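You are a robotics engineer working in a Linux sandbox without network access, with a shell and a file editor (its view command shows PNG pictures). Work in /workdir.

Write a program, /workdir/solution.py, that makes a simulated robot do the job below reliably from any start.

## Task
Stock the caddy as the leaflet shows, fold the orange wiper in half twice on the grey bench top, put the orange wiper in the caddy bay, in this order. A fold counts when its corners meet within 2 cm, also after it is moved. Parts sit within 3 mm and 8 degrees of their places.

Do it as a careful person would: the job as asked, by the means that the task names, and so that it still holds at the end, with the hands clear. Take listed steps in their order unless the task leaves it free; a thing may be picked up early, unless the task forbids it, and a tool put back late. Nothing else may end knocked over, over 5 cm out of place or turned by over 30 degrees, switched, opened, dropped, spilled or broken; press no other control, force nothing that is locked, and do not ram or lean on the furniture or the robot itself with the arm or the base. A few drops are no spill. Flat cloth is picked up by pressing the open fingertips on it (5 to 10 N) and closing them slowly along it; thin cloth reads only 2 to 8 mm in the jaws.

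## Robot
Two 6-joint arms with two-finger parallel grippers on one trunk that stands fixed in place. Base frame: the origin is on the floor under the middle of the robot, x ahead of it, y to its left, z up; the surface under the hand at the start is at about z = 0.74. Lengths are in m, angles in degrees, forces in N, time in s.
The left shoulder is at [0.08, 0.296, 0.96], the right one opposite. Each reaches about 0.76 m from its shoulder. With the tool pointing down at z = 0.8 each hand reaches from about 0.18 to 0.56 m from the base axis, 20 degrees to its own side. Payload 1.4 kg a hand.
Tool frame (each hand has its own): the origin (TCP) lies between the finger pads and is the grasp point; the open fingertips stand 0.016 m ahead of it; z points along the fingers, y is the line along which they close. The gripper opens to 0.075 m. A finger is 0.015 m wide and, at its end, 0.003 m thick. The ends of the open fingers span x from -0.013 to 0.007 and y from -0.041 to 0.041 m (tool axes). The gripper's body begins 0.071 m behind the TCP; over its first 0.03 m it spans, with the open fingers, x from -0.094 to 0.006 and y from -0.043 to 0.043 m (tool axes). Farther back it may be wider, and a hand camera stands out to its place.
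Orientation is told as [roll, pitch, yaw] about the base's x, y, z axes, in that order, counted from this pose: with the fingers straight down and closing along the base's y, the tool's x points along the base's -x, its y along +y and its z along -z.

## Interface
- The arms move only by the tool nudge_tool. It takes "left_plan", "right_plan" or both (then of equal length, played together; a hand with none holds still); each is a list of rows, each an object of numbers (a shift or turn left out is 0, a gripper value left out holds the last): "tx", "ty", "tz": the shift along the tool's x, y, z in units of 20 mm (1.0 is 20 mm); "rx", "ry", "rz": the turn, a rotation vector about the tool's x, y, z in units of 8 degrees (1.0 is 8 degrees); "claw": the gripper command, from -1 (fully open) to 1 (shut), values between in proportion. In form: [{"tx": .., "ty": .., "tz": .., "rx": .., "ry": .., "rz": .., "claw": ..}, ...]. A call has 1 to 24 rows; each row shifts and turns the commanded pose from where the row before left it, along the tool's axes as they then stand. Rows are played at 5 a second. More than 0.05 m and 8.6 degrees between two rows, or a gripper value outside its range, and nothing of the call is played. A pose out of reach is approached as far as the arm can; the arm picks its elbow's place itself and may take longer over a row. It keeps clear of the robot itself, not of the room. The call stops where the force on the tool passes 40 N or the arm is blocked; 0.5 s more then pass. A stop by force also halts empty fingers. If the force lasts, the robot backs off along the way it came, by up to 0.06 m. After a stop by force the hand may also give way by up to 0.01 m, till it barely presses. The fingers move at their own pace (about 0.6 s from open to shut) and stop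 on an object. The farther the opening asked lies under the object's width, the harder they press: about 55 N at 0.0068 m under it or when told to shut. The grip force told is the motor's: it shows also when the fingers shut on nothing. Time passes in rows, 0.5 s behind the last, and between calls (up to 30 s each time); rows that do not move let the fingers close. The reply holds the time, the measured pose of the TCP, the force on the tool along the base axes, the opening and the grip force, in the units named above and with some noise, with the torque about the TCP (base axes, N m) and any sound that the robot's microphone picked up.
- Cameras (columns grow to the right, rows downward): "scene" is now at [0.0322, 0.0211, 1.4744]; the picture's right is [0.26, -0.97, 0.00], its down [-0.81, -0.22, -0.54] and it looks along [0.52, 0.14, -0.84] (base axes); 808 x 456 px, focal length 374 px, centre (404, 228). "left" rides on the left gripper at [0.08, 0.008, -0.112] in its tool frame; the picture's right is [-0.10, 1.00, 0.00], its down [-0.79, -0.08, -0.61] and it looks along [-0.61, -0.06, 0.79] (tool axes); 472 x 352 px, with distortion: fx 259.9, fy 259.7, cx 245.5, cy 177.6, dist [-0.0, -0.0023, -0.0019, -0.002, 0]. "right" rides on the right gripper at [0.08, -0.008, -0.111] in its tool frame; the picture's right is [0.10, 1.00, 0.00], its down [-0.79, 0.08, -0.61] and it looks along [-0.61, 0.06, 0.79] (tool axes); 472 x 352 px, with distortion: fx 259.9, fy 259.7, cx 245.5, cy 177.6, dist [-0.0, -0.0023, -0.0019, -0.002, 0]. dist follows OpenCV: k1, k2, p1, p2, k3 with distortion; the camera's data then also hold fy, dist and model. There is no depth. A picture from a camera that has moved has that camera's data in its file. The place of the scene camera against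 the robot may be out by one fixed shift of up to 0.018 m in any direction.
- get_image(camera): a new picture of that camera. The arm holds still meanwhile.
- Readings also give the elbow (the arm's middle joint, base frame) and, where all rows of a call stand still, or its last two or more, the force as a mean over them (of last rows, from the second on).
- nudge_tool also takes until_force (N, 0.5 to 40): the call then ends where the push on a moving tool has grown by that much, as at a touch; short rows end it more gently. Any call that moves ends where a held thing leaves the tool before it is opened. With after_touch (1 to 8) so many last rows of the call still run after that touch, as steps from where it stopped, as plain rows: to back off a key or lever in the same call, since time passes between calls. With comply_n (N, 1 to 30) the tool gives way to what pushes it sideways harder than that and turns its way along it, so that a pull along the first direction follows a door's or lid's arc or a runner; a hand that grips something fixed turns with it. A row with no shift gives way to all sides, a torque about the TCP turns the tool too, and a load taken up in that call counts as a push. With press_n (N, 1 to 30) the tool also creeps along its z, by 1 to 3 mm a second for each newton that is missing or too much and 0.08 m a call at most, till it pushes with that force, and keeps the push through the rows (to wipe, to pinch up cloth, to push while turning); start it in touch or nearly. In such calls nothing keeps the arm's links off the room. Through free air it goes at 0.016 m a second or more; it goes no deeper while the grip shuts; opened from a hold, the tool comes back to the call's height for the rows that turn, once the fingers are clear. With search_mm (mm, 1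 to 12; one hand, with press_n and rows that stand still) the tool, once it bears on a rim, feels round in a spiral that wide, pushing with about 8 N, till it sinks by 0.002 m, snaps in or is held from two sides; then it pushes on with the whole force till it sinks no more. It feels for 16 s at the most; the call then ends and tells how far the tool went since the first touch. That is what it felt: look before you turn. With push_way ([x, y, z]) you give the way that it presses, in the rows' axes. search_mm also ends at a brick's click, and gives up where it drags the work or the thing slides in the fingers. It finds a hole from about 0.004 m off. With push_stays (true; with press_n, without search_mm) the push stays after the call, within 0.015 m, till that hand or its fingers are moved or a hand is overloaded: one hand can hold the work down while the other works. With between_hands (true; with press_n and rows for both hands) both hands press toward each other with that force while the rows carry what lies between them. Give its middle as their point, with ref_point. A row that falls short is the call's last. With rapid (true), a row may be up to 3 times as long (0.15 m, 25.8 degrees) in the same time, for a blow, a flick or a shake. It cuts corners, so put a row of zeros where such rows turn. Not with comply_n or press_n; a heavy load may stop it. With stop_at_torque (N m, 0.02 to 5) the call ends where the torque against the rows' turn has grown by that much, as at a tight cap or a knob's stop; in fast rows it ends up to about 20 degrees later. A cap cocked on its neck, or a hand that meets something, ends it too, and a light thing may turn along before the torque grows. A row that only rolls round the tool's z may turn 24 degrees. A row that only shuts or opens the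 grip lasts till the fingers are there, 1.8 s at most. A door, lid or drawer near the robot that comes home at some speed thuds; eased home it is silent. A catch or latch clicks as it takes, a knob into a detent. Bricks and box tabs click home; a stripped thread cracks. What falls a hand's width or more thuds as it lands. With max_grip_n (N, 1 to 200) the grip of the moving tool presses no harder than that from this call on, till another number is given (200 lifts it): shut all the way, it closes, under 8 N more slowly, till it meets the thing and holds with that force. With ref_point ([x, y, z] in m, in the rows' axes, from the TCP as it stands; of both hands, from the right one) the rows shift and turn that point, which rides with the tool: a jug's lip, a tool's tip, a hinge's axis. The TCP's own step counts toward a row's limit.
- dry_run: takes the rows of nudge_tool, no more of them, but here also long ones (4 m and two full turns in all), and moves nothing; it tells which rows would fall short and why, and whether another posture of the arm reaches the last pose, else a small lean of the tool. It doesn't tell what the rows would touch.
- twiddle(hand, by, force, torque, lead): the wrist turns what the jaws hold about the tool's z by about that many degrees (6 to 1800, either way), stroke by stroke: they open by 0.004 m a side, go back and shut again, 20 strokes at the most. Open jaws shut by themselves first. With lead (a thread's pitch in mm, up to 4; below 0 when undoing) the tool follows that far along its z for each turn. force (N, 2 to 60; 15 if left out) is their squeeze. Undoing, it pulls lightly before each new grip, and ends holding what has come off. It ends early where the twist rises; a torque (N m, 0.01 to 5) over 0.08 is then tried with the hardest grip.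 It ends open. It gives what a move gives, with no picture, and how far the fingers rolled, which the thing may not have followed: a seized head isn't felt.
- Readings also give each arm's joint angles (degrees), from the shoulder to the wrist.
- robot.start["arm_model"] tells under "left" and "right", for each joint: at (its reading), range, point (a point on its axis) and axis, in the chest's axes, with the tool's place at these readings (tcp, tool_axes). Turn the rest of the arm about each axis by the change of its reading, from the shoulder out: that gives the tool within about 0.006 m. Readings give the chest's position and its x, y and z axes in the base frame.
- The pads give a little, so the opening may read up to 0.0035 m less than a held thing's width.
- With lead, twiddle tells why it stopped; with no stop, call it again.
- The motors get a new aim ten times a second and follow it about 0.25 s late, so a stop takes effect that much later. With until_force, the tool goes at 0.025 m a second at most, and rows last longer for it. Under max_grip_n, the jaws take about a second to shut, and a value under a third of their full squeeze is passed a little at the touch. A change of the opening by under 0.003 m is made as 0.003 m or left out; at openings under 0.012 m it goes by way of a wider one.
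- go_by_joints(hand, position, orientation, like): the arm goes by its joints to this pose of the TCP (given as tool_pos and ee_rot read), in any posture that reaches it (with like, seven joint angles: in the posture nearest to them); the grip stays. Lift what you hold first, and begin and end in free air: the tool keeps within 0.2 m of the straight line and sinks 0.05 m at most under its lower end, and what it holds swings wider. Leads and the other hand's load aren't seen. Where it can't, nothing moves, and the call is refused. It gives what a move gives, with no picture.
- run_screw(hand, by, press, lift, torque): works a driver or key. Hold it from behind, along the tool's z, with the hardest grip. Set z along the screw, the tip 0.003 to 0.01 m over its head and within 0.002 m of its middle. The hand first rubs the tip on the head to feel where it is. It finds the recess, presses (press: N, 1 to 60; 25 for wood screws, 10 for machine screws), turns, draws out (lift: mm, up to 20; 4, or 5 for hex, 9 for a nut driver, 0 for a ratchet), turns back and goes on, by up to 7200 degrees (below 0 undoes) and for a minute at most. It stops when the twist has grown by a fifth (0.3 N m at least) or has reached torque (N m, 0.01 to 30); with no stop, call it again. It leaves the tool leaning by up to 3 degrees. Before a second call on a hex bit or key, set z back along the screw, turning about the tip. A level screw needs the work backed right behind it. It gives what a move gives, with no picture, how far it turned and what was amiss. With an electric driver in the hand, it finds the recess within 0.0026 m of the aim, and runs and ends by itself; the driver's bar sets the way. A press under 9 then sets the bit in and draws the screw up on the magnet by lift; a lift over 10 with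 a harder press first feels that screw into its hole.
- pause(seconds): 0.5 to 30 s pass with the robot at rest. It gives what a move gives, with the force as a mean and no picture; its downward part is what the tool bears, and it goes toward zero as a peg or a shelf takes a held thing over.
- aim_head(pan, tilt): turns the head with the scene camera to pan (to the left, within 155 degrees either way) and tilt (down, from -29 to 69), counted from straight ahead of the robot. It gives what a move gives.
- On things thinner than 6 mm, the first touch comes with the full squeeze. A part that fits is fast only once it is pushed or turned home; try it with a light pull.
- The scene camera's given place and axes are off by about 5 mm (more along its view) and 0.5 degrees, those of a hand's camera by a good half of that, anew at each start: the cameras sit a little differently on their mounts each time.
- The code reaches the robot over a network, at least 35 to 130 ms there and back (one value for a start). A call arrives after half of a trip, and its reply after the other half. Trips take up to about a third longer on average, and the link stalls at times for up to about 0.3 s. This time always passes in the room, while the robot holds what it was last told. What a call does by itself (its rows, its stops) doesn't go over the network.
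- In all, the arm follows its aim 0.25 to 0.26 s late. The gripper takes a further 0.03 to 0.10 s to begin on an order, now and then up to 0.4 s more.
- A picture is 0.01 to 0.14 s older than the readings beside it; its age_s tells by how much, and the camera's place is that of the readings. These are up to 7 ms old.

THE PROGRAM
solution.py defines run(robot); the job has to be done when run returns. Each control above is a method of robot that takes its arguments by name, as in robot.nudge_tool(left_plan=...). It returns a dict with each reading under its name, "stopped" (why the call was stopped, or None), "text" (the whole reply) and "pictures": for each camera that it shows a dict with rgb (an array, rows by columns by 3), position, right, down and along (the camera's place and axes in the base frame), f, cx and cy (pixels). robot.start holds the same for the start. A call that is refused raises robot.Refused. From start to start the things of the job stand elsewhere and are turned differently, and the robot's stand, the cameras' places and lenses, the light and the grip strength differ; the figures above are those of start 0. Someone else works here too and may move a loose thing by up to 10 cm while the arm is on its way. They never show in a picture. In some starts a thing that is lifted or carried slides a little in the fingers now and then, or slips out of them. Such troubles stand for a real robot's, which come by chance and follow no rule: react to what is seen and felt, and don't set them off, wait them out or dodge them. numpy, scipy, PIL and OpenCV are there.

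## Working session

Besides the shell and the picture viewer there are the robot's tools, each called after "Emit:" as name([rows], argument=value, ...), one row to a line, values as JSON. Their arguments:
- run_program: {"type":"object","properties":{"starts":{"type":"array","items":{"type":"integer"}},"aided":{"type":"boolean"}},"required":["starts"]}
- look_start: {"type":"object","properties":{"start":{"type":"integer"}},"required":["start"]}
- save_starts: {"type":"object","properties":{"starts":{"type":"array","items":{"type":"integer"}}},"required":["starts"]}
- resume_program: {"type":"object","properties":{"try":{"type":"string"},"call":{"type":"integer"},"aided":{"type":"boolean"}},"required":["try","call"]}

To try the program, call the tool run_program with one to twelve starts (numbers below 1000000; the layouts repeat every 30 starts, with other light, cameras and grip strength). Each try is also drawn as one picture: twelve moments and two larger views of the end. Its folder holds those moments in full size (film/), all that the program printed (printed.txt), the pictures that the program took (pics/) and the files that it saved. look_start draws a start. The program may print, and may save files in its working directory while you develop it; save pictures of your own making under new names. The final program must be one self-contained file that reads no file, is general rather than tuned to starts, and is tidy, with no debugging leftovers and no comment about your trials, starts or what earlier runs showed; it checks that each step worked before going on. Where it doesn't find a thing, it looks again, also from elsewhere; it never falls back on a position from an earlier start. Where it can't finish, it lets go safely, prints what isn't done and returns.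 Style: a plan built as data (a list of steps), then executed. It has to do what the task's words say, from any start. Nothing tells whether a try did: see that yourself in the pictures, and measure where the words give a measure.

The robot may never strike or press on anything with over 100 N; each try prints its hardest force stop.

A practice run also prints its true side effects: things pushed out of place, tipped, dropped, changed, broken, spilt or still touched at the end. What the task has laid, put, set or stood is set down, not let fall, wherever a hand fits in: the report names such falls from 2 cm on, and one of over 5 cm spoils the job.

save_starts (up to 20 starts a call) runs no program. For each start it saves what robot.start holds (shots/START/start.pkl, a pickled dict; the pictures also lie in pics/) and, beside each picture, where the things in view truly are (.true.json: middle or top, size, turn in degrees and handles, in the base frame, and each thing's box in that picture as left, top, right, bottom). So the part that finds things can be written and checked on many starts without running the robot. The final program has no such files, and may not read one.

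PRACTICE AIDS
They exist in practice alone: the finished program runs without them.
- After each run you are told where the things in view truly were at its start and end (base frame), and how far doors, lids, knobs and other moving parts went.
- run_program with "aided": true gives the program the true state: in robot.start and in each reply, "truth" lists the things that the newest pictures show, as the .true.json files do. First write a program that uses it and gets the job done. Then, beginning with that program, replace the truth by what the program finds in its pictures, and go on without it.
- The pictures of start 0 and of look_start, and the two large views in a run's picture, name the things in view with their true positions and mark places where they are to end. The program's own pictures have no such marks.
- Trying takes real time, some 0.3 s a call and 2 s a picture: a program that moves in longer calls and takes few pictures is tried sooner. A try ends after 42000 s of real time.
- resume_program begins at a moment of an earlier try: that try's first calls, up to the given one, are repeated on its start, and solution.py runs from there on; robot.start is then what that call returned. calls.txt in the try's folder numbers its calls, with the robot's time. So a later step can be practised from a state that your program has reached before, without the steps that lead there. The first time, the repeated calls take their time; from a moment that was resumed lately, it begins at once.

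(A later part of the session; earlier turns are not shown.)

```bash
cd /workdir/dev; python3 - <<'E'
import re
s=open('src/62_handling.py').read()
s=s.replace('''    outward = -0.025 * pinch.way * bool(pinch.plies)
    poses = np.array([[hold.pose(), shifted(hold.pose(), 0.04 * UP), shifted(hold.pose(0), outward)] for hold in holds])
''','''    ironed = -pinch.way * (pinch.stroke + IRON_OPENING / 2)
    poses = np.array([[hold.pose(), shifted(hold.pose(), 0.04 * UP), shifted(hold.pose(0), ironed)] for hold in holds])
''')
s=s.replace('''    crowded = crowding(room.clearance(arm_balls(hand, points, axes, PINCH_OPENING)).min(1), 0.015)
''','''    gaps = [room.clearance(arm_balls(hand, points[:, k], axes[:, k], opening))
            for k, opening in enumerate((PINCH_OPENING, PINCH_OPENING, IRON_OPENING))]
    crowded = crowding(np.min(gaps, 0), 0.015)
''')
s=s.replace("PINCH_OPENING = 0.036\n","PINCH_OPENING, IRON_OPENING = 0.036, 0.016\n")
s=s.replace("    plies: int = 0\n    cost","    plies: int = 0\n    stroke: float = 0.0\n    cost")
s=s.replace("the hand moves while it closes, so as not to pull at the rest of the cloth. facing, if given, tells\n    which way round the hand has to stand.","the hand moves while it closes, so as not to pull at the rest of the cloth, and stroke how far it\n    irons on letting go. facing, if given, tells which way round the hand has to stand.")
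s=s.replace("def iron_out(rig, hand, way, stroke=0.03):","def iron_out(rig, hand, pinch):").replace("np.full(8, 0.016)","np.full(8, IRON_OPENING)").replace("np.linspace(0, stroke, 7)","np.linspace(0, pinch.stroke, 7)").replace("shifted(pose, way * run + UP * rise)","shifted(pose, UP * rise - pinch.way * run)")
s=s.replace('-holds["right"].pinch.way)','holds["right"].pinch)').replace('-holds["left"].pinch.way)','holds["left"].pinch)')
open('src/62_handling.py','w').write(s)
s=open('src/66_folding.py').read()
s=s.replace("plies, (turn / 12) ** 2)","plies, 0.028, (turn / 12) ** 2)").replace("inward * PINCH_OPENING / 2, 4)]","inward * PINCH_OPENING / 2, 4, 0.018)]")
s=s.replace('''    goal = choose_holds(room, {"right": [close_on(rig, holds)["right"].pinch.moved(motion)]})["right"].pose(0)
''','''    hold = choose_holds(room, {"right": [close_on(rig, holds)["right"].pinch.moved(motion)]})["right"]
    goal = hold.pose(0)
''').replace('iron_out(rig, "right", -motion[:3, :3] @ inward, 0.015)','iron_out(rig, "right", hold.pinch)')
open('src/66_folding.py','w').write(s)
E
python3 build.py; python3 f5.py | sed 's/np.float64//g; s/array//g' | cut -c1-150 | uniq| tail -30; python3 build.py c18.py 25
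```

```text
---- 0.348 0.055
chosen 1.6 [(0, 15, ([ 0.323, -0.1  ])), (0, 0, ([ 0.323, -0.382]))]
rows 150 worst spare,clear,gap [0.0149 0.022  0.1443]
chosen 7.5 [(-90, 25, ([ 0.315, -0.108])), (80, 35, ([ 0.4497, -0.1111]))]
chosen 7.5 [(-90, 30, ([ 0.315, -0.108])), (80, 30, ([ 0.4497, -0.1111]))]
rows 153 worst spare,clear,gap [0.0152 0.0128 0.0201]
chosen 7.4 [(0, 0, ([ 0.3825, -0.228 ]))]
chosen 14.8 [(0, 5, ([ 0.298, -0.006]))]
rows 101 worst spare,clear,gap [0.0124 0.0127 0.0982]
---- 0.498 0.055
chosen 0.9 [(0, 10, ([ 0.371, -0.1  ])), (0, 0, ([ 0.371, -0.382]))]
rows 152 worst spare,clear,gap [0.0132 0.0233 0.1511]
chosen 7.0 [(-90, 35, ([ 0.363, -0.108])), (80, 30, ([ 0.4977, -0.1111]))]
rows 153 worst spare,clear,gap [0.0176 0.0277 0.0355]
chosen 7.2 [(0, 0, ([ 0.4305, -0.228 ]))]
chosen 14.4 [(0, 5, ([ 0.448, -0.006]))]
rows 101 worst spare,clear,gap [0.0144 0.0128 0.1765]
```

Emit:
resume_program(try="025_start25", call=95, aided=true)

```text
start 25: the program ran to its end; ended at 293 s after 79 calls; force stops 0; side effects: press wiper is still touched; picture: runs/049_start25/film.png
truly, at the start (base frame, m): oil bottle middle [0.507, 0.265, 0.784], turned -85.0 degrees; spirit bottle middle [0.41, 0.229, 0.778], turned -69.0 degrees; grease pot middle [0.462, 0.385, 0.764], turned 4.0 degrees; polish bottle middle [0.58, 0.252, 0.774], turned -128.0 degrees; swab tube middle [0.555, 0.142, 0.78], turned 46.0 degrees; brass brush middle [0.453, 0.217, 0.781], turned -90.0 degrees; go gauge middle [0.301, 0.254, 0.773], turned -85.0 degrees; loupe middle [0.197, 0.29, 0.761], turned 62.0 degrees; no-go gauge middle [0.254, 0.328, 0.773], turned -67.0 degrees; bristle brush middle [0.225, 0.215, 0.781], turned -93.0 degrees;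 orange wiper middle [0.373, -0.197, 0.763], its own corners [[0.375, -0.222, 0.741], [0.304, -0.263, 0.741], [0.411, -0.177, 0.748], [0.425, -0.092, 0.741]], 23% lying open; grey bench top top [0.498, -0.16, 0.74], turned -90.0 degrees; caddy bay top [0.298, 0.055, 0.744], turned -90.0 degrees; care caddy middle [0.348, 0.055, 0.752], turned -90.0 degrees; leaflet middle [0.707, -0.02, 0.873], turned -88.0 degrees
truly, at the end (base frame, m): oil bottle middle [0.507, 0.265, 0.784], turned -85.0 degrees; grease pot middle [0.462, 0.385, 0.764], turned 4.0 degrees; polish bottle middle [0.58, 0.252, 0.774], turned -128.0 degrees; swab tube middle [0.555, 0.142, 0.78], turned 46.0 degrees; orange wiper middle [0.385, -0.27, 0.746], its own corners [[0.313, -0.127, 0.741], [0.301, -0.131, 0.749], [0.324, -0.417, 0.754], [0.333, -0.422, 0.741]], 49% lying open; grey bench top top [0.498, -0.16, 0.74], turned -90.0 degrees; caddy bay top [0.298, 0.055, 0.744], turned -90.0 degrees; care caddy middle [0.348, 0.055, 0.752], turned -90.0 degrees; leaflet middle [0.707, -0.02, 0.873], turned -88.0 degrees
```

```bash
cd /workdir/dev; X='track\|seen\|chosen' ./L.sh 049_start25 5 0.6 6
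```

```text
[c3 t185.2] flat 0.0848 [([0.268, -0.387], 97, [0.204, 0.22], 0.003), ([0.547, -0.365], 86, [0.284, 0.156], 0.004), ([0.522, -0.074], 96, [0.292, 0.292], 0.002), ([0.231, -0.095], 89, [0.248, 0.292], 0.003)]
[c3 t185.2] wiper flat [[0.233, -0.096, 0.744], [0.525, -0.072, 0.743], [0.549, -0.362, 0.741], [0.271, -0.386, 0.741]] 0.96 0.758 sides [0.292 0.293 0.291 0.279]
[c3 t185.2] flat fold1 err [0.2925 0.291 ] all 0.4131
[c8 t195.9] touch {'left': (([0.7, 0.2, 0.2]), ([0.7, 1. , 9.9])), 'right': (([-2.8, -0.2, -1.6]), ([-0.1, -1.1,  7.7]))}
[c13 t199.2] closed [0.0022, 0.0022]
[c13 t199.2] wiper closed [[0.264, -0.092, 0.741], [0.521, -0.07, 0.741], [0.55, -0.361, 0.741], [0.281, -0.358, 0.741]] 0.92 0.754 sides [0.267 0.258 0.292 0.269]
[c20 t218.2] spread 0.0668 [([0.333, -0.388], 89, [0.24, 0.216], 0.004), ([0.568, -0.389], 88, [0.22, 0.236], 0.001), ([0.589, -0.133], 106, [0.064, 0.108], 0.003), ([0.546, -0.105], 131, [0.04, 0.06], 0.0), ([0.354, -0.093], 89, 
[c20 t218.2] wiper spread [[0.531, -0.103, 0.741], [0.357, -0.092, 0.741], [0.334, -0.384, 0.745], [0.522, -0.377, 0.743]] 0.76 0.766 sides [0.274 0.174 0.293 0.188]
[c20 t218.2] spread fold1 err [0.1743 0.1881] all 0.3432
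[c21 t218.2] hem {'left': ([ 0.354 , -0.0929,  0.742 ]), 'right': ([ 0.3327, -0.3878,  0.742 ])} ['left', 'right']
[c25 t224.1] hem {'left': ([ 0.3571, -0.0929,  0.742 ]), 'right': ([ 0.3357, -0.3867,  0.742 ])} ['left', 'right']
[c29 t229.8] touch {'left': (([-1.1,  1.4, -0.4]), ([-0.5,  2.7,  6.4])), 'right': (([-1.6,  1.1, -2.3]), ([-0.3, -0.5,  4.5]))}
[c34 t233.2] closed [0.0016, 0.0022]
[c34 t233.2] wiper closed [[0.529, -0.104, 0.742], [0.364, -0.112, 0.753], [0.334, -0.367, 0.753], [0.512, -0.384, 0.743]] 0.73 0.766 sides [0.281 0.166 0.257 0.179]
[c37 t239.7] wiper hanging [[0.255, -0.13, 0.779], [0.199, -0.11, 1.056], [0.2, -0.359, 1.057], [0.219, -0.405, 0.83]] 0.19 1.066 sides [0.282 0.283 0.249 0.232]
[c41 t243.2] wiper top [[0.298, -0.123, 0.741], [0.397, -0.117, 0.943], [0.394, -0.371, 0.942], [0.326, -0.406, 0.741]] 0.4 0.943 sides [0.284 0.225 0.254 0.215]
[c41 t243.2] hem {'left': ([ 0.296 , -0.1234,  0.742 ]), 'right': ([ 0.31  , -0.3874,  0.742 ])} ['left']
[c45 t247.4] hem {'left': ([ 0.3072, -0.1274,  0.742 ]), 'right': ([ 0.3362, -0.416 ,  0.742 ])} ['left', 'right']
[c50 t255.8] touch {'left': (([ 0.2,  1.2, -0.2]), ([-0.1, -0.5,  9. ])), 'right': (([-3. ,  0.6, -1.7]), ([ 0. , -0.3,  1.3]))}
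[c52 t255.8] wiper placed [[0.316, -0.129, 0.741], [0.308, -0.144, 0.757], [0.332, -0.396, 0.755], [0.332, -0.42, 0.741]] 0.5 0.761 sides [0.291 0.023 0.253 0.028]
[c53 t258.7] ironed right [  3.5 -31.5   0.8] [-0.4  0.9  0.9]
[c54 t258.7] wiper ironed [[0.316, -0.129, 0.741], [0.308, -0.144, 0.757], [0.335, -0.43, 0.746], [0.331, -0.425, 0.741]] 0.5 0.757 sides [0.296 0.023 0.287 0.008]
[c58 t264.9] touch {'right': (([-2.3, -0.6, -2.8]), ([-0.7, -0.1,  6.5]))}
[c59 t267.6] ironed left [-6.3 35.3  0.8] [ 1.2 -1.6  0. ]
[c60 t267.6] wiper ironed [[0.315, -0.127, 0.741], [0.291, -0.138, 0.746], [0.323, -0.421, 0.753], [0.331, -0.424, 0.741]] 0.51 0.756 sides [0.297 0.027 0.285 0.015]
[c66 t276.7] strip 0.0456 [([0.325, -0.426], 97, [0.144, 0.292], 0.002), ([0.467, -0.427], 81, [0.308, 0.148], 0.003), ([0.441, -0.117], 87, [0.132, 0.308], 0.004), ([0.286, -0.142], 96, [0.288, 0.068], 0.004)]
[c66 t276.7] wiper strip [[0.315, -0.127, 0.741], [0.291, -0.138, 0.746], [0.323, -0.42, 0.754], [0.331, -0.424, 0.741]] 0.51 0.756 sides [0.297 0.027 0.284 0.016]
[c66 t276.7] strip fold1 err [0.0269 0.0158] all 0.2974
[c70 t283.0] hem {'left': ([ 0.2858, -0.1411,  0.742 ]), 'right': ([ 0.4385, -0.1066,  0.742 ])} ['left', 'right']
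[c73 t287.8] touch {'left': (([-0.2,  1.7, -0.4]), ([-0.6, -0.1,  7.1])), 'right': (([-1.9,  0.5, -2.2]), ([-0.4, -0.5,  6.2]))}
[c78 t291.1] closed [0.0, 0.0019]
[c78 t291.1] wiper closed [[0.317, -0.127, 0.741], [0.304, -0.133, 0.741], [0.324, -0.419, 0.754], [0.332, -0.424, 0.741]] 0.5 0.756 sides [0.297 0.014 0.287 0.016]
[c79 t292.7] run(Rec(robot))
         ~~~~^^^^^^^^^^^^
  File "solution.py", line 1871, in run
    o=survey(rig,'strip'); h=hem_toward(o,90,1); fold_in_half(rig,room,h,2,h)
                                                 ~~~~~~~~~~~~^^^^^^^^^^^^^^^^
  File "solution.py", line 1743, in fold_in_half
    held = take_hem(rig, room, hem, plies, goal)
  File "solution.py", line 1737, in take_hem
                         ~~~~~~~~^^^^^^^^^^^^^^^^^^^^^^^^^^^^^^^^^^^^^^^^^^^^^^^^^^^^^^^^^^^^^^^^^^^^^^^^
                                        for hand, hold in holds.items()}))
                                        ^^^^^^^^^^^^^^^^^^^^^^^^^^^^^^^^^
  File "solution.py", line 1551, in close_on
    raise Trouble("the fingers did not catch the wiper")
<run_path>.Trouble: the fingers did not catch the wiper
```

View /workdir/view/v.png

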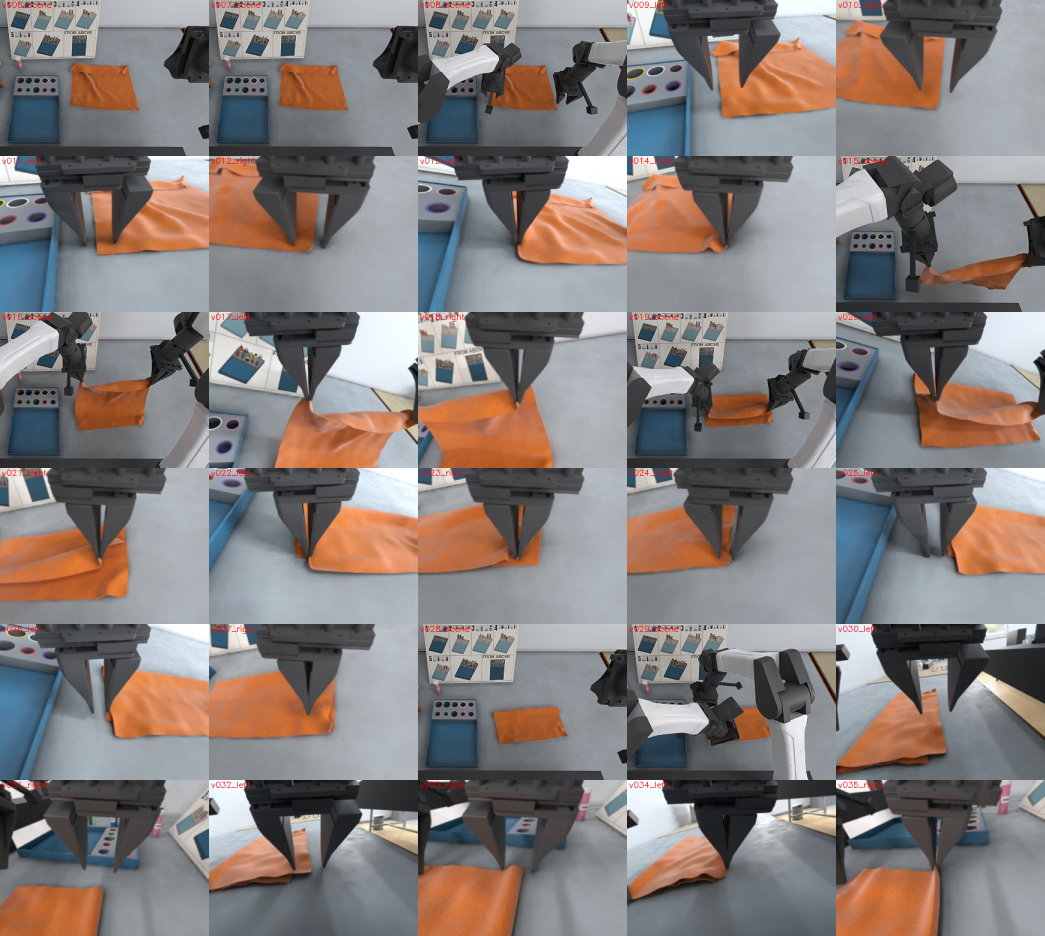

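```bash
cd /workdir/dev; grep "c45 \|c41 " ../runs/049_start25/log.txt | sed 's/np.float64//g; s/array//g' | cut -c1-200; grep "chosen" ../runs/049_start25/log.txt | sed 's/np.float64//g; s/array//g' | cut -c1-200;  grep "^c\(29\|34\|35\|49\|50\|59\) .*left" ../runs/049_start25/moves.txt | cut -c1-120; cat crop.py; python3 crop.py 049_start25 11,13,20,22,25,26,32,34 1 4
```

```text
[115s c41 t243.2] wiper top [[0.298, -0.123, 0.741], [0.397, -0.117, 0.943], [0.394, -0.371, 0.942], [0.326, -0.406, 0.741]] 0.4 0.943 sides [0.284 0.225 0.254 0.215]
[115s c41 t243.2] seen 16 [(([ 0.296 , -0.1234]), 93, ([0.284, 0.124]), (0.002))]
[116s c41 t243.2] seen 18 []
[116s c41 t243.2] seen 16 []
[116s c41 t243.2] seen 17 []
[116s c41 t243.2] seen 18 []
[116s c41 t243.2] hem {'left': ([ 0.296 , -0.1234,  0.742 ]), 'right': ([ 0.31  , -0.3874,  0.742 ])} ['left']
[116s c41 t243.2] track left 7 1.4
[116s c41 t243.2] track right 7 0.6
[129s c45 t247.4] seen 16 [(([ 0.296 , -0.1234]), 93, ([0.284, 0.124]), (0.002))]
[129s c45 t247.4] seen 18 []
[130s c45 t247.4] seen 19 []
[130s c45 t247.4] seen 20 [(([ 0.3185, -0.1315]), 92, ([0.276, 0.156]), (0.001))]
[130s c45 t247.4] seen 16 []
[130s c45 t247.4] seen 17 []
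[130s c45 t247.4] seen 18 []
[130s c45 t247.4] seen 19 [(([ 0.3345, -0.4163]), 109, ([0.056, 0.24 ]), (0.0))]
[130s c45 t247.4] seen 20 []
[131s c45 t247.4] seen 21 [(([ 0.3378, -0.4156]), 106, ([0.136, 0.22 ]), (0.0))]
[131s c45 t247.4] hem {'left': ([ 0.3072, -0.1274,  0.742 ]), 'right': ([ 0.3362, -0.416 ,  0.742 ])} ['left', 'right']
[131s c45 t247.4] chosen 1.5 [(6, 0, ([ 0.3191, -0.129 ])), (6, 0, ([ 0.347 , -0.4096]))]
[131s c45 t247.4] track left 3 0.0
[131s c45 t247.4] track right 3 0.0
[4s c3 t185.2] chosen 0.0 [(-68, 0, ([ 0.257 , -0.1062])), (-23, 0, ([ 0.2831, -0.3616]))]
[67s c21 t218.2] chosen 0.8 [(-7, 10, ([ 0.3663, -0.0995])), (0, 0, ([ 0.3457, -0.3827]))]
[91s c35 t234.5] chosen 1.0 [(0, 0, ([ 0.3217, -0.0991])), (0, 0, ([ 0.3214, -0.3812]))]
[131s c45 t247.4] chosen 1.5 [(6, 0, ([ 0.3191, -0.129 ])), (6, 0, ([ 0.347 , -0.4096]))]
[191s c66 t276.7] chosen 5.0 [(-81, 30, ([ 0.2925, -0.1537])), (-261, 20, ([ 0.4382, -0.1308]))]
c29 t229.8 left at [ 0.3725 -0.098   0.7586] off [-3.2 -0.3 -0.3] [ 0.22 -0.38  0.87 -0.3  -0.22  0.18] F [-0.5  2.7  6.
c35 t234.5 left at [ 0.3762 -0.1134  0.7868] off [2.7 1.4 2.5] [-0.26 -0.29 -0.04  0.11  0.19 -0.11] F [ 2.2 -1.6  0. ] 
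c49 t254.0 left at [ 0.3203 -0.1444  0.7678] off [ 0.6 -0.8 -0.7] [-0.07  0.5  -0.77  0.4  -0.23  0.13] F [-0.7  0.5  0.
c50 t255.8 left at [ 0.3211 -0.1419  0.7594] off [ 0.5  1.2 -0.3] [-0.09 -0.36  0.75 -0.56  0.11 -0.15] F [-0.1 -0.5  9.
c59 t267.6 left at [ 0.3146 -0.1064  0.7599] off [-2.8 -0.5 -1. ] [ 0.03  0.26 -0.05  0.23 -0.72  0.34] F [ 1.2 -1.6  0.
from lib import *
import sys,glob
run=sys.argv[1]; ims=[]; S=float(sys.argv[3]) if len(sys.argv)>3 else 2; cols=int(sys.argv[4]) if len(sys.argv)>4 else 4
for n in sys.argv[2].split(','):
    v=load_view(glob.glob(f'../runs/{run}/v{int(n):03d}_*.pkl')[0]); im=v.rgb[::-1,::-1] if v.cam!='scene' else v.rgb
    im=im[110:290,120:340] if v.cam!='scene' else cv2.resize(im[150:420,330:660],(220,180),interpolation=cv2.INTER_AREA)
    im=cv2.resize(np.ascontiguousarray(im),None,fx=S,fy=S,interpolation=cv2.INTER_CUBIC); im=np.clip(im*1.25,0,255).astype(np.uint8)[...,::-1].copy(); cv2.putText(im,n,(2,14),0,0.5,(0,255,0)); ims.append(im)
while len(ims)%cols: ims.append(ims[0]*0)
cv2.imwrite('../view/v.png',np.vstack([np.hstack(ims[i:i+cols]) for i in range(0,len(ims),cols)]))
```

View /workdir/view/v.png

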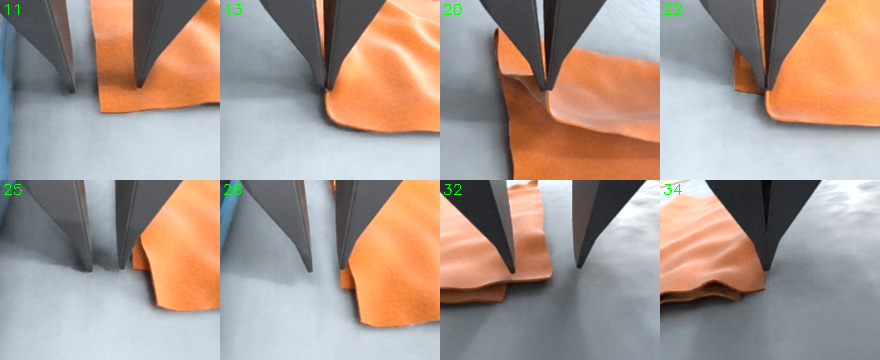

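```bash
cd /workdir/dev; python3 - <<'E'
s=open('src/40_room.py').read()
a=s.index('def tip_in'); b=s.index('def tip_of')
s=s[:a]+'''def tip_in(axes):
    """The point between the fingertips' rear edges, at the height of their lowest point, from the TCP."""
    return axes @ (FINGER_END + [0.007, 0, 0]) - UP * 0.015 * np.maximum(axes[..., 2:, 0], 0)


'''+s[b:]
open('src/40_room.py','w').write(s)
s=open('src/66_folding.py').read()
s=s.replace("CLIP_PIN = np.array([0.023, 0.013])","CLIP_PIN = np.array([0.023, 0.010])")
s=s.replace('''    views = [rig.look(camera) for camera in ("scene", *SIDE)]
    W('top')  #dbg
    goal = goal.target_in(views, 0.10)
''','''    goal = goal.target_in(rig.look_round(), 0.10)
    W('top')  #dbg
''').replace('''    goal = goal.target_in(views + [rig.look(camera) for camera in ("scene", *SIDE)], 0.025)
''','''    with suppress(Trouble):
        goal = goal.target_in(rig.look_round(), 0.04)
''').replace('[rig.look(camera) for camera in ("scene", *SIDE)]','rig.look_round()')
open('src/66_folding.py','w').write(s)
s=open('src/10_arm.py').read()
s=s.rstrip('\n')+'''

    def look_round(self):
        return [self.look(camera) for camera in ("scene", *SIDE)]


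'''
open('src/10_arm.py','w').write(s)
E
sed -n '140,150p' ../runs/049_start25/calls.txt | cut -c1-150
cat > c20.py <<'E'
RISE,STROKE,OPEN=0.003,0.022,0.016
def run(robot):
    rig,caddy=dev_setup(robot,park=False); rig.look('scene'); room=dev_room(caddy); room.parts={}; W('base')
    t=tips(rig); ways={'left':unit(at_height(t['right']-t['left'],0))}; ways['right']=-ways['left']
    poses={h:at_tip(at_height(t[h],WIPER_Z+PLY),rig.arms[h].pose[:3,:3]) for h in SIDE}
    miss=touch_down(rig,poses,dict.fromkeys(SIDE,LIGHT_TOUCH)); rig.look('scene'); W('placed')
    openings=np.r_[0.006,0.012,np.full(7,OPEN)]; runs=np.r_[0,0,0,np.linspace(0,STROKE,6)]+openings/2
    rises=np.minimum(np.arange(1,10)/3,1)*RISE+0.24*openings/2
    rig.move({h:[shifted(rig.arms[h].pose,UP*rise-ways[h]*run) for run,rise in zip(runs,rises)] for h in SIDE},opening=OPEN)
    dbg('tips',tips(rig)); rig.look_round(); W('swept')
    rig.shift(dict.fromkeys(SIDE,0.04*UP),rest=3); rig.look_round(); FE('up')
E
python3 build.py c20.py 25
```

```text
140 247.7 s get_image
141 251.0 s nudge_tool
142 252.0 s nudge_tool
143 253.0 s nudge_tool
144 254.0 s nudge_tool
145 255.8 s nudge_tool
146 255.8 s get_image
147 256.1 s get_image
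148 258.7 s nudge_tool
149 258.7 s get_image
150 260.9 s nudge_tool
```

Emit:
resume_program(try="049_start25", call=142, aided=true)

```text
start 25: the program ran to its end; ended at 258 s after 11 calls; force stops 0; side effects: none; picture: runs/050_start25/film.png
truly, at the start (base frame, m): oil bottle middle [0.507, 0.265, 0.784], turned -85.0 degrees; spirit bottle middle [0.41, 0.229, 0.778], turned -69.0 degrees; grease pot middle [0.462, 0.385, 0.764], turned 4.0 degrees; polish bottle middle [0.58, 0.252, 0.774], turned -128.0 degrees; swab tube middle [0.555, 0.142, 0.78], turned 46.0 degrees; brass brush middle [0.453, 0.217, 0.781], turned -90.0 degrees; go gauge middle [0.301, 0.254, 0.773], turned -85.0 degrees; loupe middle [0.197, 0.29, 0.761], turned 62.0 degrees; no-go gauge middle [0.254, 0.328, 0.773], turned -67.0 degrees; bristle brush middle [0.225, 0.215, 0.781], turned -93.0 degrees; orange wiper middle [0.373, -0.197, 0.763], its own corners [[0.375, -0.222, 0.741], [0.304, -0.263, 0.741], [0.411, -0.177, 0.748], [0.425, -0.092, 0.741]], 23% lying open; grey bench top top [0.498, -0.16, 0.74], turned -90.0 degrees; caddy bay top [0.298, 0.055, 0.744], turned -90.0 degrees; care caddy middle [0.348, 0.055, 0.752], turned -90.0 degrees; leaflet middle [0.707, -0.02, 0.873], turned -88.0 degrees
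truly, at the end (base frame, m): grease pot middle [0.462, 0.385, 0.764], turned 4.0 degrees; swab tube middle [0.555, 0.142, 0.78], turned 46.0 degrees; loupe middle [0.197, 0.29, 0.761], turned 62.0 degrees; bristle brush middle [0.225, 0.215, 0.781], turned -93.0 degrees; orange wiper middle [0.384, -0.279, 0.743], its own corners [[0.311, -0.135, 0.741], [0.29, -0.146, 0.746], [0.33, -0.417, 0.757], [0.334, -0.431, 0.741]], 51% lying open; grey bench top top [0.498, -0.16, 0.74], turned -90.0 degrees; caddy bay top [0.298, 0.055, 0.744], turned -90.0 degrees; care caddy middle [0.348, 0.055, 0.752], turned -90.0 degrees; leaflet middle [0.707, -0.02, 0.873], turned -88.0 degrees
```

```bash
cd /workdir/dev; X='track\|seen\|chosen' ./L.sh 050_start25 5 0.6 6;  python3 crop.py 050_start25 3,4,6,7 1 4
```

```text
[c1 t252.0] wiper base [[0.316, -0.129, 0.741], [0.308, -0.145, 0.764], [0.336, -0.398, 0.766], [0.334, -0.421, 0.741]] 0.5 0.766 sides [0.293 0.029 0.255 0.034]
[c2 t253.8] touch {'left': (([-0.5,  0.4,  1.2]), ([1.7, 0. , 3.7])), 'right': (([-0.6,  0.2, -2.7]), ([-0.2,  0.5,  3.8]))}
[c3 t253.8] wiper placed [[0.316, -0.129, 0.741], [0.307, -0.144, 0.757], [0.335, -0.397, 0.754], [0.333, -0.42, 0.741]] 0.5 0.762 sides [0.291 0.024 0.255 0.026]
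[c4 t256.3] tips {'left': ([ 0.3057, -0.1174,  0.7447]), 'right': ([ 0.3417, -0.4172,  0.7441])}
[c7 t256.3] wiper swept [[0.311, -0.135, 0.741], [0.29, -0.146, 0.746], [0.334, -0.419, 0.757], [0.333, -0.432, 0.741]] 0.5 0.757 sides [0.298 0.024 0.277 0.021]
[c11 t258.1] wiper up [[0.311, -0.135, 0.741], [0.29, -0.146, 0.746], [0.33, -0.417, 0.757], [0.334, -0.431, 0.741]] 0.51 0.757 sides [0.297 0.024 0.274 0.022]
[c11 t258.1] up fold1 err [0.0242 0.0216] all 0.2969
```

View /workdir/view/v.png

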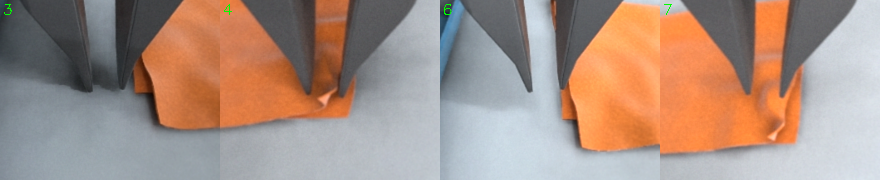

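```bash
cd /workdir/dev; python3 - <<'E'
s=open('src/62_handling.py').read()
a=s.index('    def pose(self, opening=PINCH_OPENING)'); b=s.index('    def moved(self, motion):\n        return replace(self, pinch=self')
s=s[:a]+'''    def pose(self, opening=PINCH_OPENING, steepest=0.24):
        """The hand's pose at an opening, rolled so that the first fingertip stays on the bench."""
        pinch, stack = self.pinch, self.pinch.plies * PLY
        roll = min((stack - 0.0008) / max(opening, 0.001), steepest) if pinch.plies else 0
        axes = Rotation.from_rotvec(np.cross(pinch.way, UP) * roll).as_matrix() @ self.axes
        return at_tip(pinch.place + pinch.draw * (1 - opening / PINCH_OPENING) + UP * max(stack - PLY, 0) / 2, axes)

    @property
    def resting(self):
        """The pose in which the shut hand sets the cloth down again."""
        return self.pose(0, 0.08 if self.pinch.plies == 1 else 0.24)

'''+s[b:]
s=s.replace("shifted(hold.pose(0), ironed)","shifted(hold.resting, ironed)")
a=s.index('def iron_out'); b=s.index('def lead_wiper')
s=s[:a]+'''def iron_out(rig, hand, pinch, weight):
    """Open a resting hand, smooth the freed edge outward with the inner finger and pin it with a weight."""
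    openings = np.r_[0.006, 0.012, np.full(8, IRON_OPENING)]
    runs = np.r_[0, 0, np.linspace(0, pinch.stroke, 6), pinch.stroke, pinch.stroke] + openings / 2
    pose = rig.arms[hand].pose
    way = [shifted(pose, -pinch.way * run - UP * abs(pose[2, 1]) * opening / 2) for run, opening in zip(runs, openings)]
    rig.press({hand: way}, {hand: np.outer([LIGHT_TOUCH] * 9 + [weight], -UP)}, {hand: openings})
    dbg('ironed', hand, np.round(1e3 * (tips(rig)[hand] - tip_of(pose)), 1), rig.arms[hand].force); rig.look(hand); W('ironed')  #dbg


def set_down(rig, holds):
    """Set a held hem down; in turn one hand pins it while the other lets go and irons its corner flat."""
    touch_down(rig, {hand: hold.resting for hand, hold in holds.items()}, {"left": PIN_WEIGHT, "right": LIGHT_TOUCH})
    [rig.look(hand) for hand in holds]; W('placed')  #dbg
    weights = {"right": PIN_WEIGHT, "left": LIGHT_TOUCH}
    for hand, weight in weights.items():
        iron_out(rig, hand, holds[hand].pinch, weight)
    lift_off(rig, weights)
    [rig.look(hand) for hand in holds]  #dbg


'''+s[b:]
open('src/62_handling.py','w').write(s)
s=open('src/66_folding.py').read()
s=s.replace("CLIP_PIN = np.array([0.023, 0.010])","CLIP_PIN = np.array([0.023, 0.018])").replace("plies, 0.028,","plies, 0.017,")
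s=s.replace("hold.pose(0)[:3, :3]","hold.resting[:3, :3]").replace("goal = hold.pose(0)","goal = hold.resting").replace('iron_out(rig, "right", hold.pinch)','iron_out(rig, "right", hold.pinch, LIGHT_TOUCH)\n    lift_off(rig, {"right": LIGHT_TOUCH})').replace("4, 0.018)]","4, 0.012)]")
open('src/66_folding.py','w').write(s)
E
python3 build.py c18.py 25
```

```text
(no output)
```

Emit:
resume_program(try="025_start25", call=95, aided=true)

```text
start 25: the program ran to its end; ended at 233 s after 34 calls; force stops 0; side effects: press wiper is still touched; picture: runs/051_start25/film.png
truly, at the start (base frame, m): oil bottle middle [0.507, 0.265, 0.784], turned -85.0 degrees; spirit bottle middle [0.41, 0.229, 0.778], turned -69.0 degrees; grease pot middle [0.462, 0.385, 0.764], turned 4.0 degrees; polish bottle middle [0.58, 0.252, 0.774], turned -128.0 degrees; swab tube middle [0.555, 0.142, 0.78], turned 46.0 degrees; brass brush middle [0.453, 0.217, 0.781], turned -90.0 degrees; go gauge middle [0.301, 0.254, 0.773], turned -85.0 degrees; loupe middle [0.197, 0.29, 0.761], turned 62.0 degrees; no-go gauge middle [0.254, 0.328, 0.773], turned -67.0 degrees; bristle brush middle [0.225, 0.215, 0.781], turned -93.0 degrees; orange wiper middle [0.373, -0.197, 0.763], its own corners [[0.375, -0.222, 0.741], [0.304, -0.263, 0.741], [0.411, -0.177, 0.748], [0.425, -0.092, 0.741]], 23% lying open; grey bench top top [0.498, -0.16, 0.74], turned -90.0 degrees; caddy bay top [0.298, 0.055, 0.744], turned -90.0 degrees; care caddy middle [0.348, 0.055, 0.752], turned -90.0 degrees; leaflet middle [0.707, -0.02, 0.873], turned -88.0 degrees
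truly, at the end (base frame, m): grease pot middle [0.462, 0.385, 0.764], turned 4.0 degrees; bristle brush middle [0.225, 0.215, 0.781], turned -93.0 degrees; orange wiper middle [0.467, -0.236, 0.747], its own corners [[0.52, -0.124, 0.755], [0.348, -0.105, 0.78], [0.343, -0.379, 0.765], [0.5, -0.364, 0.743]], 73% lying open; grey bench top top [0.498, -0.16, 0.74], turned -90.0 degrees; caddy bay top [0.298, 0.055, 0.744], turned -90.0 degrees; care caddy middle [0.348, 0.055, 0.752], turned -90.0 degrees; leaflet middle [0.707, -0.02, 0.873], turned -88.0 degrees
```

```bash
cd /workdir/dev; X='track\|seen\|chosen\|flat\|spread' C=190 ./L.sh 051_start25 6 0.5 19
```

```text
[c8 t195.7] touch {'left': (([-1. ,  1.5,  0.2]), ([-0.1,  0.7,  9.6])), 'right': (([-3.5,  0.7, -1.7]), ([-0.2, -0.2,  8.3]))}
[c13 t199.0] closed [0.0022, 0.0019]
[c13 t199.0] wiper closed [[0.257, -0.108, 0.756], [0.522, -0.071, 0.741], [0.55, -0.361, 0.741], [0.281, -0.359, 0.741]] 0.91 0.756 sides [0.253 0.268 0.291 0.269]
[c21 t217.6] hem {'left': ([ 0.3376, -0.0969,  0.742 ]), 'right': ([ 0.3399, -0.391 ,  0.742 ])} ['left', 'right']
[c25 t223.3] hem {'left': ([ 0.3406, -0.0977,  0.742 ]), 'right': ([ 0.3418, -0.3905,  0.742 ])} ['left', 'right']
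[c28 t227.9] touch {'left': (([ 1.3,  0.3, -0.4]), ([-0.3,  2.1,  6.1])), 'right': (([-1.6,  0.3, -2.2]), ([-0.5, -0.4,  4.3]))}
[c33 t231.2] closed [0.0008, 0.0051]
[c33 t231.2] wiper closed [[0.521, -0.124, 0.755], [0.348, -0.101, 0.754], [0.341, -0.379, 0.748], [0.5, -0.364, 0.743]] 0.75 0.777 sides [0.241 0.175 0.278 0.16 ]
[c34 t232.5] ^^^^^^^^^
  File "solution.py", line 1876, in run
                            ~~~~~~~~~~~~^^^^^^^^^^^^^^^^^^^^^^^^^^^^^^^^^^^^^^^^^^^^^^^^^^^^^
  File "solution.py", line 1748, in fold_in_half
    held = take_hem(rig, room, hem, plies, goal)
  File "solution.py", line 1742, in take_hem
                         ~~~~~~~~^^^^^^^^^^^^^^^^^^^^^^^^^^^^^^^^^^^^^^^^^^^^^^^^^^^^^^^^^^^^^^^^^^^^^^^^
                                        for hand, hold in holds.items()}))
                                        ^^^^^^^^^^^^^^^^^^^^^^^^^^^^^^^^^
  File "solution.py", line 1560, in close_on
    raise Trouble("the fingers did not catch the wiper")
<run_path>.Trouble: the fingers did not catch the wiper
Traceback (most recent call last):
  File "/workdir/dev/mv.py", line 12, in <module>
    ims+=[vimg(f) for f in fs]; ims+=[ims[0]*0]*(-len(ims)%cols)
                                      ~~~^^^
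IndexError: list index out of range
```

View /workdir/view/v.png

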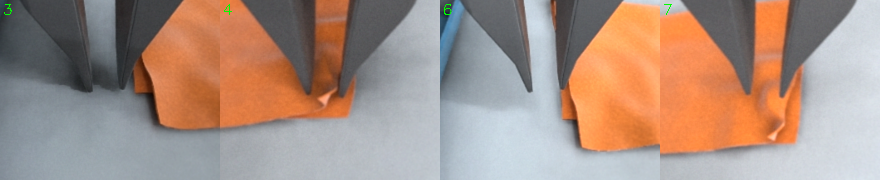

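```bash
cd /workdir/dev; python3 crop.py 051_start25 11,13,12,14 1.2 4; grep "^c\(2[89]\|3[0-4]\) " ../runs/051_start25/moves.txt | cut -c1-170
```

```text
c28 t227.9 left at [ 0.3652 -0.1027  0.7581] off [ 1.4  0.5 -0.5] [-0.13  0.07 -0.04 -0.13  0.07 -0.09] F [-0.3  2.1  6.1] open 0.0362 {} None []
c28 t227.9 right at [ 0.3648 -0.3841  0.7558] off [-1.6  0.3 -2.2] [-0.02  0.08  0.56 -0.66 -0.04 -0.15] F [-0.5 -0.4  4.3] open 0.0359 {} None []
c31 t231.2 left at [ 0.3647 -0.1117  0.7585] off [-0.   5.6  1. ] [-0.22 -0.1  -0.23  1.43  0.64 -0.24] F [0.15 2.   6.73] open 0.0008 {} None []
c31 t231.2 right at [ 0.3661 -0.3761  0.757 ] off [ 1.9 -8.5  2. ] [-0.32 -0.44 -0.21 -0.26  1.95 -0.15] F [ 0.08 -2.07  4.53] open 0.0051 {} None []
c34 t232.5 left at [ 0.3689 -0.111   0.7854] off [4.2 0.7 1.8] [-0.32 -0.05 -0.35 -0.06  0.19 -0.26] F [-0.2 -0.2 -0.9] open 0.0008 {} None []
c34 t232.5 right at [ 0.3678 -0.3793  0.7819] off [ 1.6 -3.3  0. ] [-0.39 -0.05 -0.06 -0.44  0.13 -0.18] F [ 0.7 -0.1 -1.5] open 0.0016 {} None []
```

View /workdir/view/v.png

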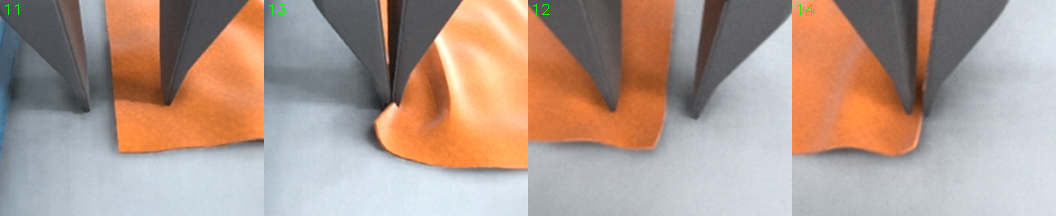

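```bash
cd /workdir/dev; sed -i 's/opening for hand in holds) < 0.001:/opening for hand in holds) < EMPTY:/; s/opening < 0.0008 for/opening < EMPTY for/; s/^PLY = 0.002/PLY, EMPTY = 0.002, 0.0005/' src/62_handling.py; sed -i 's/CLIP_PIN = np.array(\[0.023, 0.018\])/CLIP_PIN = np.array([0.023, 0.012])/' src/66_folding.py; python3 build.py c18.py 25
```

```text
(no output)
```

Emit:
resume_program(try="025_start25", call=95, aided=true)

```text
start 25: the program ran to its end; ended at 355 s after 123 calls; force stops 0; side effects: none; picture: runs/052_start25/film.png
truly, at the start (base frame, m): oil bottle middle [0.507, 0.265, 0.784], turned -85.0 degrees; spirit bottle middle [0.41, 0.229, 0.778], turned -69.0 degrees; grease pot middle [0.462, 0.385, 0.764], turned 4.0 degrees; polish bottle middle [0.58, 0.252, 0.774], turned -128.0 degrees; swab tube middle [0.555, 0.142, 0.78], turned 46.0 degrees; brass brush middle [0.453, 0.217, 0.781], turned -90.0 degrees; go gauge middle [0.301, 0.254, 0.773], turned -85.0 degrees; loupe middle [0.197, 0.29, 0.761], turned 62.0 degrees; no-go gauge middle [0.254, 0.328, 0.773], turned -67.0 degrees; bristle brush middle [0.225, 0.215, 0.781], turned -93.0 degrees; orange wiper middle [0.373, -0.197, 0.763], its own corners [[0.375, -0.222, 0.741], [0.304, -0.263, 0.741], [0.411, -0.177, 0.748], [0.425, -0.092, 0.741]], 23% lying open; grey bench top top [0.498, -0.16, 0.74], turned -90.0 degrees; caddy bay top [0.298, 0.055, 0.744], turned -90.0 degrees; care caddy middle [0.348, 0.055, 0.752], turned -90.0 degrees; leaflet middle [0.707, -0.02, 0.873], turned -88.0 degrees
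truly, at the end (base frame, m): oil bottle middle [0.507, 0.265, 0.784], turned -85.0 degrees; spirit bottle middle [0.41, 0.229, 0.778], turned -69.0 degrees; grease pot middle [0.462, 0.385, 0.764], turned 4.0 degrees; polish bottle middle [0.58, 0.252, 0.774], turned -128.0 degrees; swab tube middle [0.555, 0.142, 0.78], turned 46.0 degrees; brass brush middle [0.453, 0.217, 0.781], turned -90.0 degrees; go gauge middle [0.301, 0.254, 0.773], turned -85.0 degrees; loupe middle [0.197, 0.29, 0.761], turned 62.0 degrees; no-go gauge middle [0.254, 0.328, 0.773], turned -67.0 degrees; bristle brush middle [0.225, 0.215, 0.781], turned -93.0 degrees; orange wiper middle [0.318, 0.085, 0.761], its own corners [[0.291, 0.102, 0.745], [0.247, 0.123, 0.751], [0.226, 0.146, 0.755], [0.349, 0.062, 0.747]], 27% lying open; grey bench top top [0.498, -0.16, 0.74], turned -90.0 degrees; caddy bay top [0.298, 0.055, 0.744], turned -90.0 degrees
```

```bash
cd /workdir/dev; X='track\|seen\|chosen\|flat\|spread\|touch' C=190 ./L.sh 052_start25 6 0.5 19
```

```text
[c13 t199.2] closed [0.0019, 0.0022]
[c13 t199.2] wiper closed [[0.261, -0.107, 0.756], [0.521, -0.07, 0.741], [0.55, -0.361, 0.741], [0.28, -0.363, 0.741]] 0.92 0.756 sides [0.257 0.263 0.292 0.27 ]
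[c21 t217.9] hem {'left': ([ 0.334 , -0.1022,  0.742 ]), 'right': ([ 0.3332, -0.3958,  0.742 ])} ['left', 'right']
[c25 t224.2] hem {'left': ([ 0.3373, -0.1019,  0.742 ]), 'right': ([ 0.3366, -0.3941,  0.742 ])} ['left', 'right']
[c35 t234.8] closed [0.0016, 0.0022]
[c35 t234.8] wiper closed [[0.527, -0.124, 0.77], [0.348, -0.123, 0.741], [0.335, -0.372, 0.754], [0.516, -0.379, 0.743]] 0.74 0.77 sides [0.257 0.181 0.25  0.181]
[c38 t240.9] wiper hanging [[0.217, -0.133, 0.781], [0.204, -0.115, 1.045], [0.196, -0.357, 1.056], [0.216, -0.403, 0.833]] 0.18 1.069 sides [0.275 0.265 0.242 0.229]
[c42 t244.4] hem {'left': ([ 0.2856, -0.1378,  0.742 ]), 'right': ([ 0.31  , -0.3874,  0.742 ])} ['left']
[c42 t244.4] wiper top [[0.288, -0.139, 0.755], [0.395, -0.118, 0.927], [0.399, -0.366, 0.946], [0.346, -0.412, 0.741]] 0.41 0.946 sides [0.279 0.204 0.249 0.217]
[c46 t248.9] hem {'left': ([ 0.3163, -0.1474,  0.742 ]), 'right': ([ 0.36  , -0.4252,  0.742 ])} ['left', 'right']
[c53 t256.1] wiper placed [[0.309, -0.147, 0.747], [0.323, -0.162, 0.742], [0.356, -0.406, 0.757], [0.357, -0.433, 0.745]] 0.5 0.761 sides [0.29  0.021 0.247 0.03 ]
[c54 t258.9] ironed right [  4.6 -23.3  -3.5] [ 0.4 -0.2  6.3]
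[c55 t258.9] wiper ironed [[0.309, -0.147, 0.747], [0.323, -0.162, 0.742], [0.363, -0.434, 0.752], [0.354, -0.434, 0.745]] 0.51 0.752 sides [0.291 0.021 0.275 0.011]
[c56 t261.6] ironed left [-2.4 18.2  0.8] [ 1.35 -2.55  0.8 ]
[c57 t261.6] wiper ironed [[0.307, -0.141, 0.741], [0.318, -0.152, 0.742], [0.363, -0.434, 0.751], [0.355, -0.434, 0.745]] 0.52 0.752 sides [0.297 0.016 0.286 0.01 ]
[c62 t269.2] strip 0.0438 [([0.35, -0.438], 91, [0.148, 0.292], 0.006), ([0.496, -0.426], 80, [0.308, 0.144], 0.003), ([0.448, -0.123], 90, [0.144, 0.304], 0.003), ([0.305, -0.143], 87, [0.2
[c62 t269.2] wiper strip [[0.308, -0.144, 0.75], [0.317, -0.155, 0.744], [0.361, -0.426, 0.761], [0.354, -0.433, 0.745]] 0.51 0.761 sides [0.293 0.015 0.275 0.019]
[c62 t269.2] strip fold1 err [0.0154 0.0188] all 0.2927
[c66 t275.8] hem {'left': ([ 0.3029, -0.1429,  0.742 ]), 'right': ([ 0.45  , -0.1192,  0.742 ])} ['left', 'right']
[c75 t285.0] closed [0.0016, 0.0022]
[c75 t285.0] wiper closed [[0.312, -0.142, 0.74], [0.318, -0.158, 0.743], [0.362, -0.427, 0.761], [0.354, -0.433, 0.745]] 0.5 0.761 sides [0.294 0.017 0.273 0.019]
[c78 t291.4] wiper hanging [[0.482, 0.021, 0.938], [0.317, -0.048, 1.054], [0.251, -0.028, 0.816], [0.368, -0.059, 0.742]] 0.16 1.071 sides [0.24  0.213 0.248 0.142]
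[c82 t295.0] hem {'left': ([ 0.2577, -0.1546,  0.742 ]), 'right': ([ 0.448 , -0.1235,  0.742 ])} ['left']
[c82 t295.0] wiper top [[0.502, -0.203, 0.81], [0.345, -0.237, 0.933], [0.26, -0.149, 0.742], [0.387, -0.074, 0.741]] 0.29 0.949 sides [0.186 0.202 0.227 0.147]
[c86 t299.1] hem {'left': ([ 0.2589, -0.1628,  0.742 ]), 'right': ([ 0.3935, -0.1049,  0.742 ])} ['left']
[c93 t306.6] wiper placed [[0.476, -0.204, 0.743], [0.288, -0.169, 0.743], [0.258, -0.15, 0.741], [0.393, -0.076, 0.741]] 0.34 0.783 sides [0.153 0.191 0.036 0.154]
[c94 t309.3] ironed right [25.2  1.9 -8. ] [-0.3 -0.2  4.2]
[c95 t309.3] wiper ironed [[0.479, -0.207, 0.747], [0.288, -0.169, 0.743], [0.258, -0.15, 0.741], [0.393, -0.077, 0.744]] 0.35 0.785 sides [0.156 0.195 0.036 0.154]
[c96 t311.9] ironed left [-13.1  -5.8   2.1] [ 1.95 -0.63  0.81]
[c97 t311.9] wiper ironed [[0.479, -0.207, 0.747], [0.278, -0.169, 0.742], [0.254, -0.151, 0.741], [0.393, -0.077, 0.743]] 0.35 0.785 sides [0.156 0.205 0.03  0.157]
[c102 t319.5] square 0.0306 [([0.289, -0.294], 90, [0.164, 0.148], 0.003), ([0.435, -0.253], 151, [0.036, 0.164], 0.0), ([0.48, -0.214], 79, [0.04, 0.04], 0.003), ([0.462, -0.101], 104, [0.0
[c102 t319.5] wiper square [[0.479, -0.208, 0.747], [0.279, -0.169, 0.744], [0.255, -0.151, 0.741], [0.392, -0.076, 0.741]] 0.35 0.787 sides [0.158 0.204 0.03  0.156]
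[c102 t319.5] square fold1 err [0.1582 0.0301] all 0.2312
[c110 t331.9] closed [0.0019]
[c110 t331.9] wiper closed [[0.477, -0.21, 0.75], [0.277, -0.166, 0.744], [0.255, -0.149, 0.741], [0.393, -0.076, 0.741]] 0.32 0.784 sides [0.158 0.205 0.028 0.156]
[c113 t336.2] wiper hanging [[0.37, -0.187, 0.744], [0.302, -0.24, 0.806], [0.278, -0.236, 0.777], [0.424, -0.169, 0.741]] 0.15 0.934 sides [0.057 0.106 0.038 0.165]
[c118 t346.3] wiper placed [[0.291, 0.102, 0.745], [0.247, 0.123, 0.751], [0.226, 0.146, 0.755], [0.349, 0.062, 0.747]] 0.26 0.802 sides [0.07  0.049 0.031 0.149]
[c119 t348.9] ironed right [ -2.7 -20.7  -4.3] [ 0.85  0.87 -0.62]
[c120 t348.9] wiper ironed [[0.291, 0.102, 0.745], [0.247, 0.123, 0.751], [0.226, 0.146, 0.755], [0.349, 0.062, 0.747]] 0.27 0.802 sides [0.07  0.049 0.031 0.149]
[c123 t355.2] bay 0.0249 [([0.23, -0.001], 96, [0.108, 0.148], 0.003), ([0.402, 0.057], 107, [0.076, 0.032], 0.0), ([0.415, 0.128], 107, [0.068, 0.072], 0.005), ([0.296, 0.162], 130, [0.044,
[c123 t355.2] wiper bay [[0.291, 0.102, 0.745], [0.247, 0.123, 0.751], [0.226, 0.146, 0.755], [0.349, 0.062, 0.747]] 0.27 0.802 sides [0.07  0.049 0.031 0.149]
[c123 t355.2] bay fold1 err [0.0705 0.0314] all 0.1492
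```

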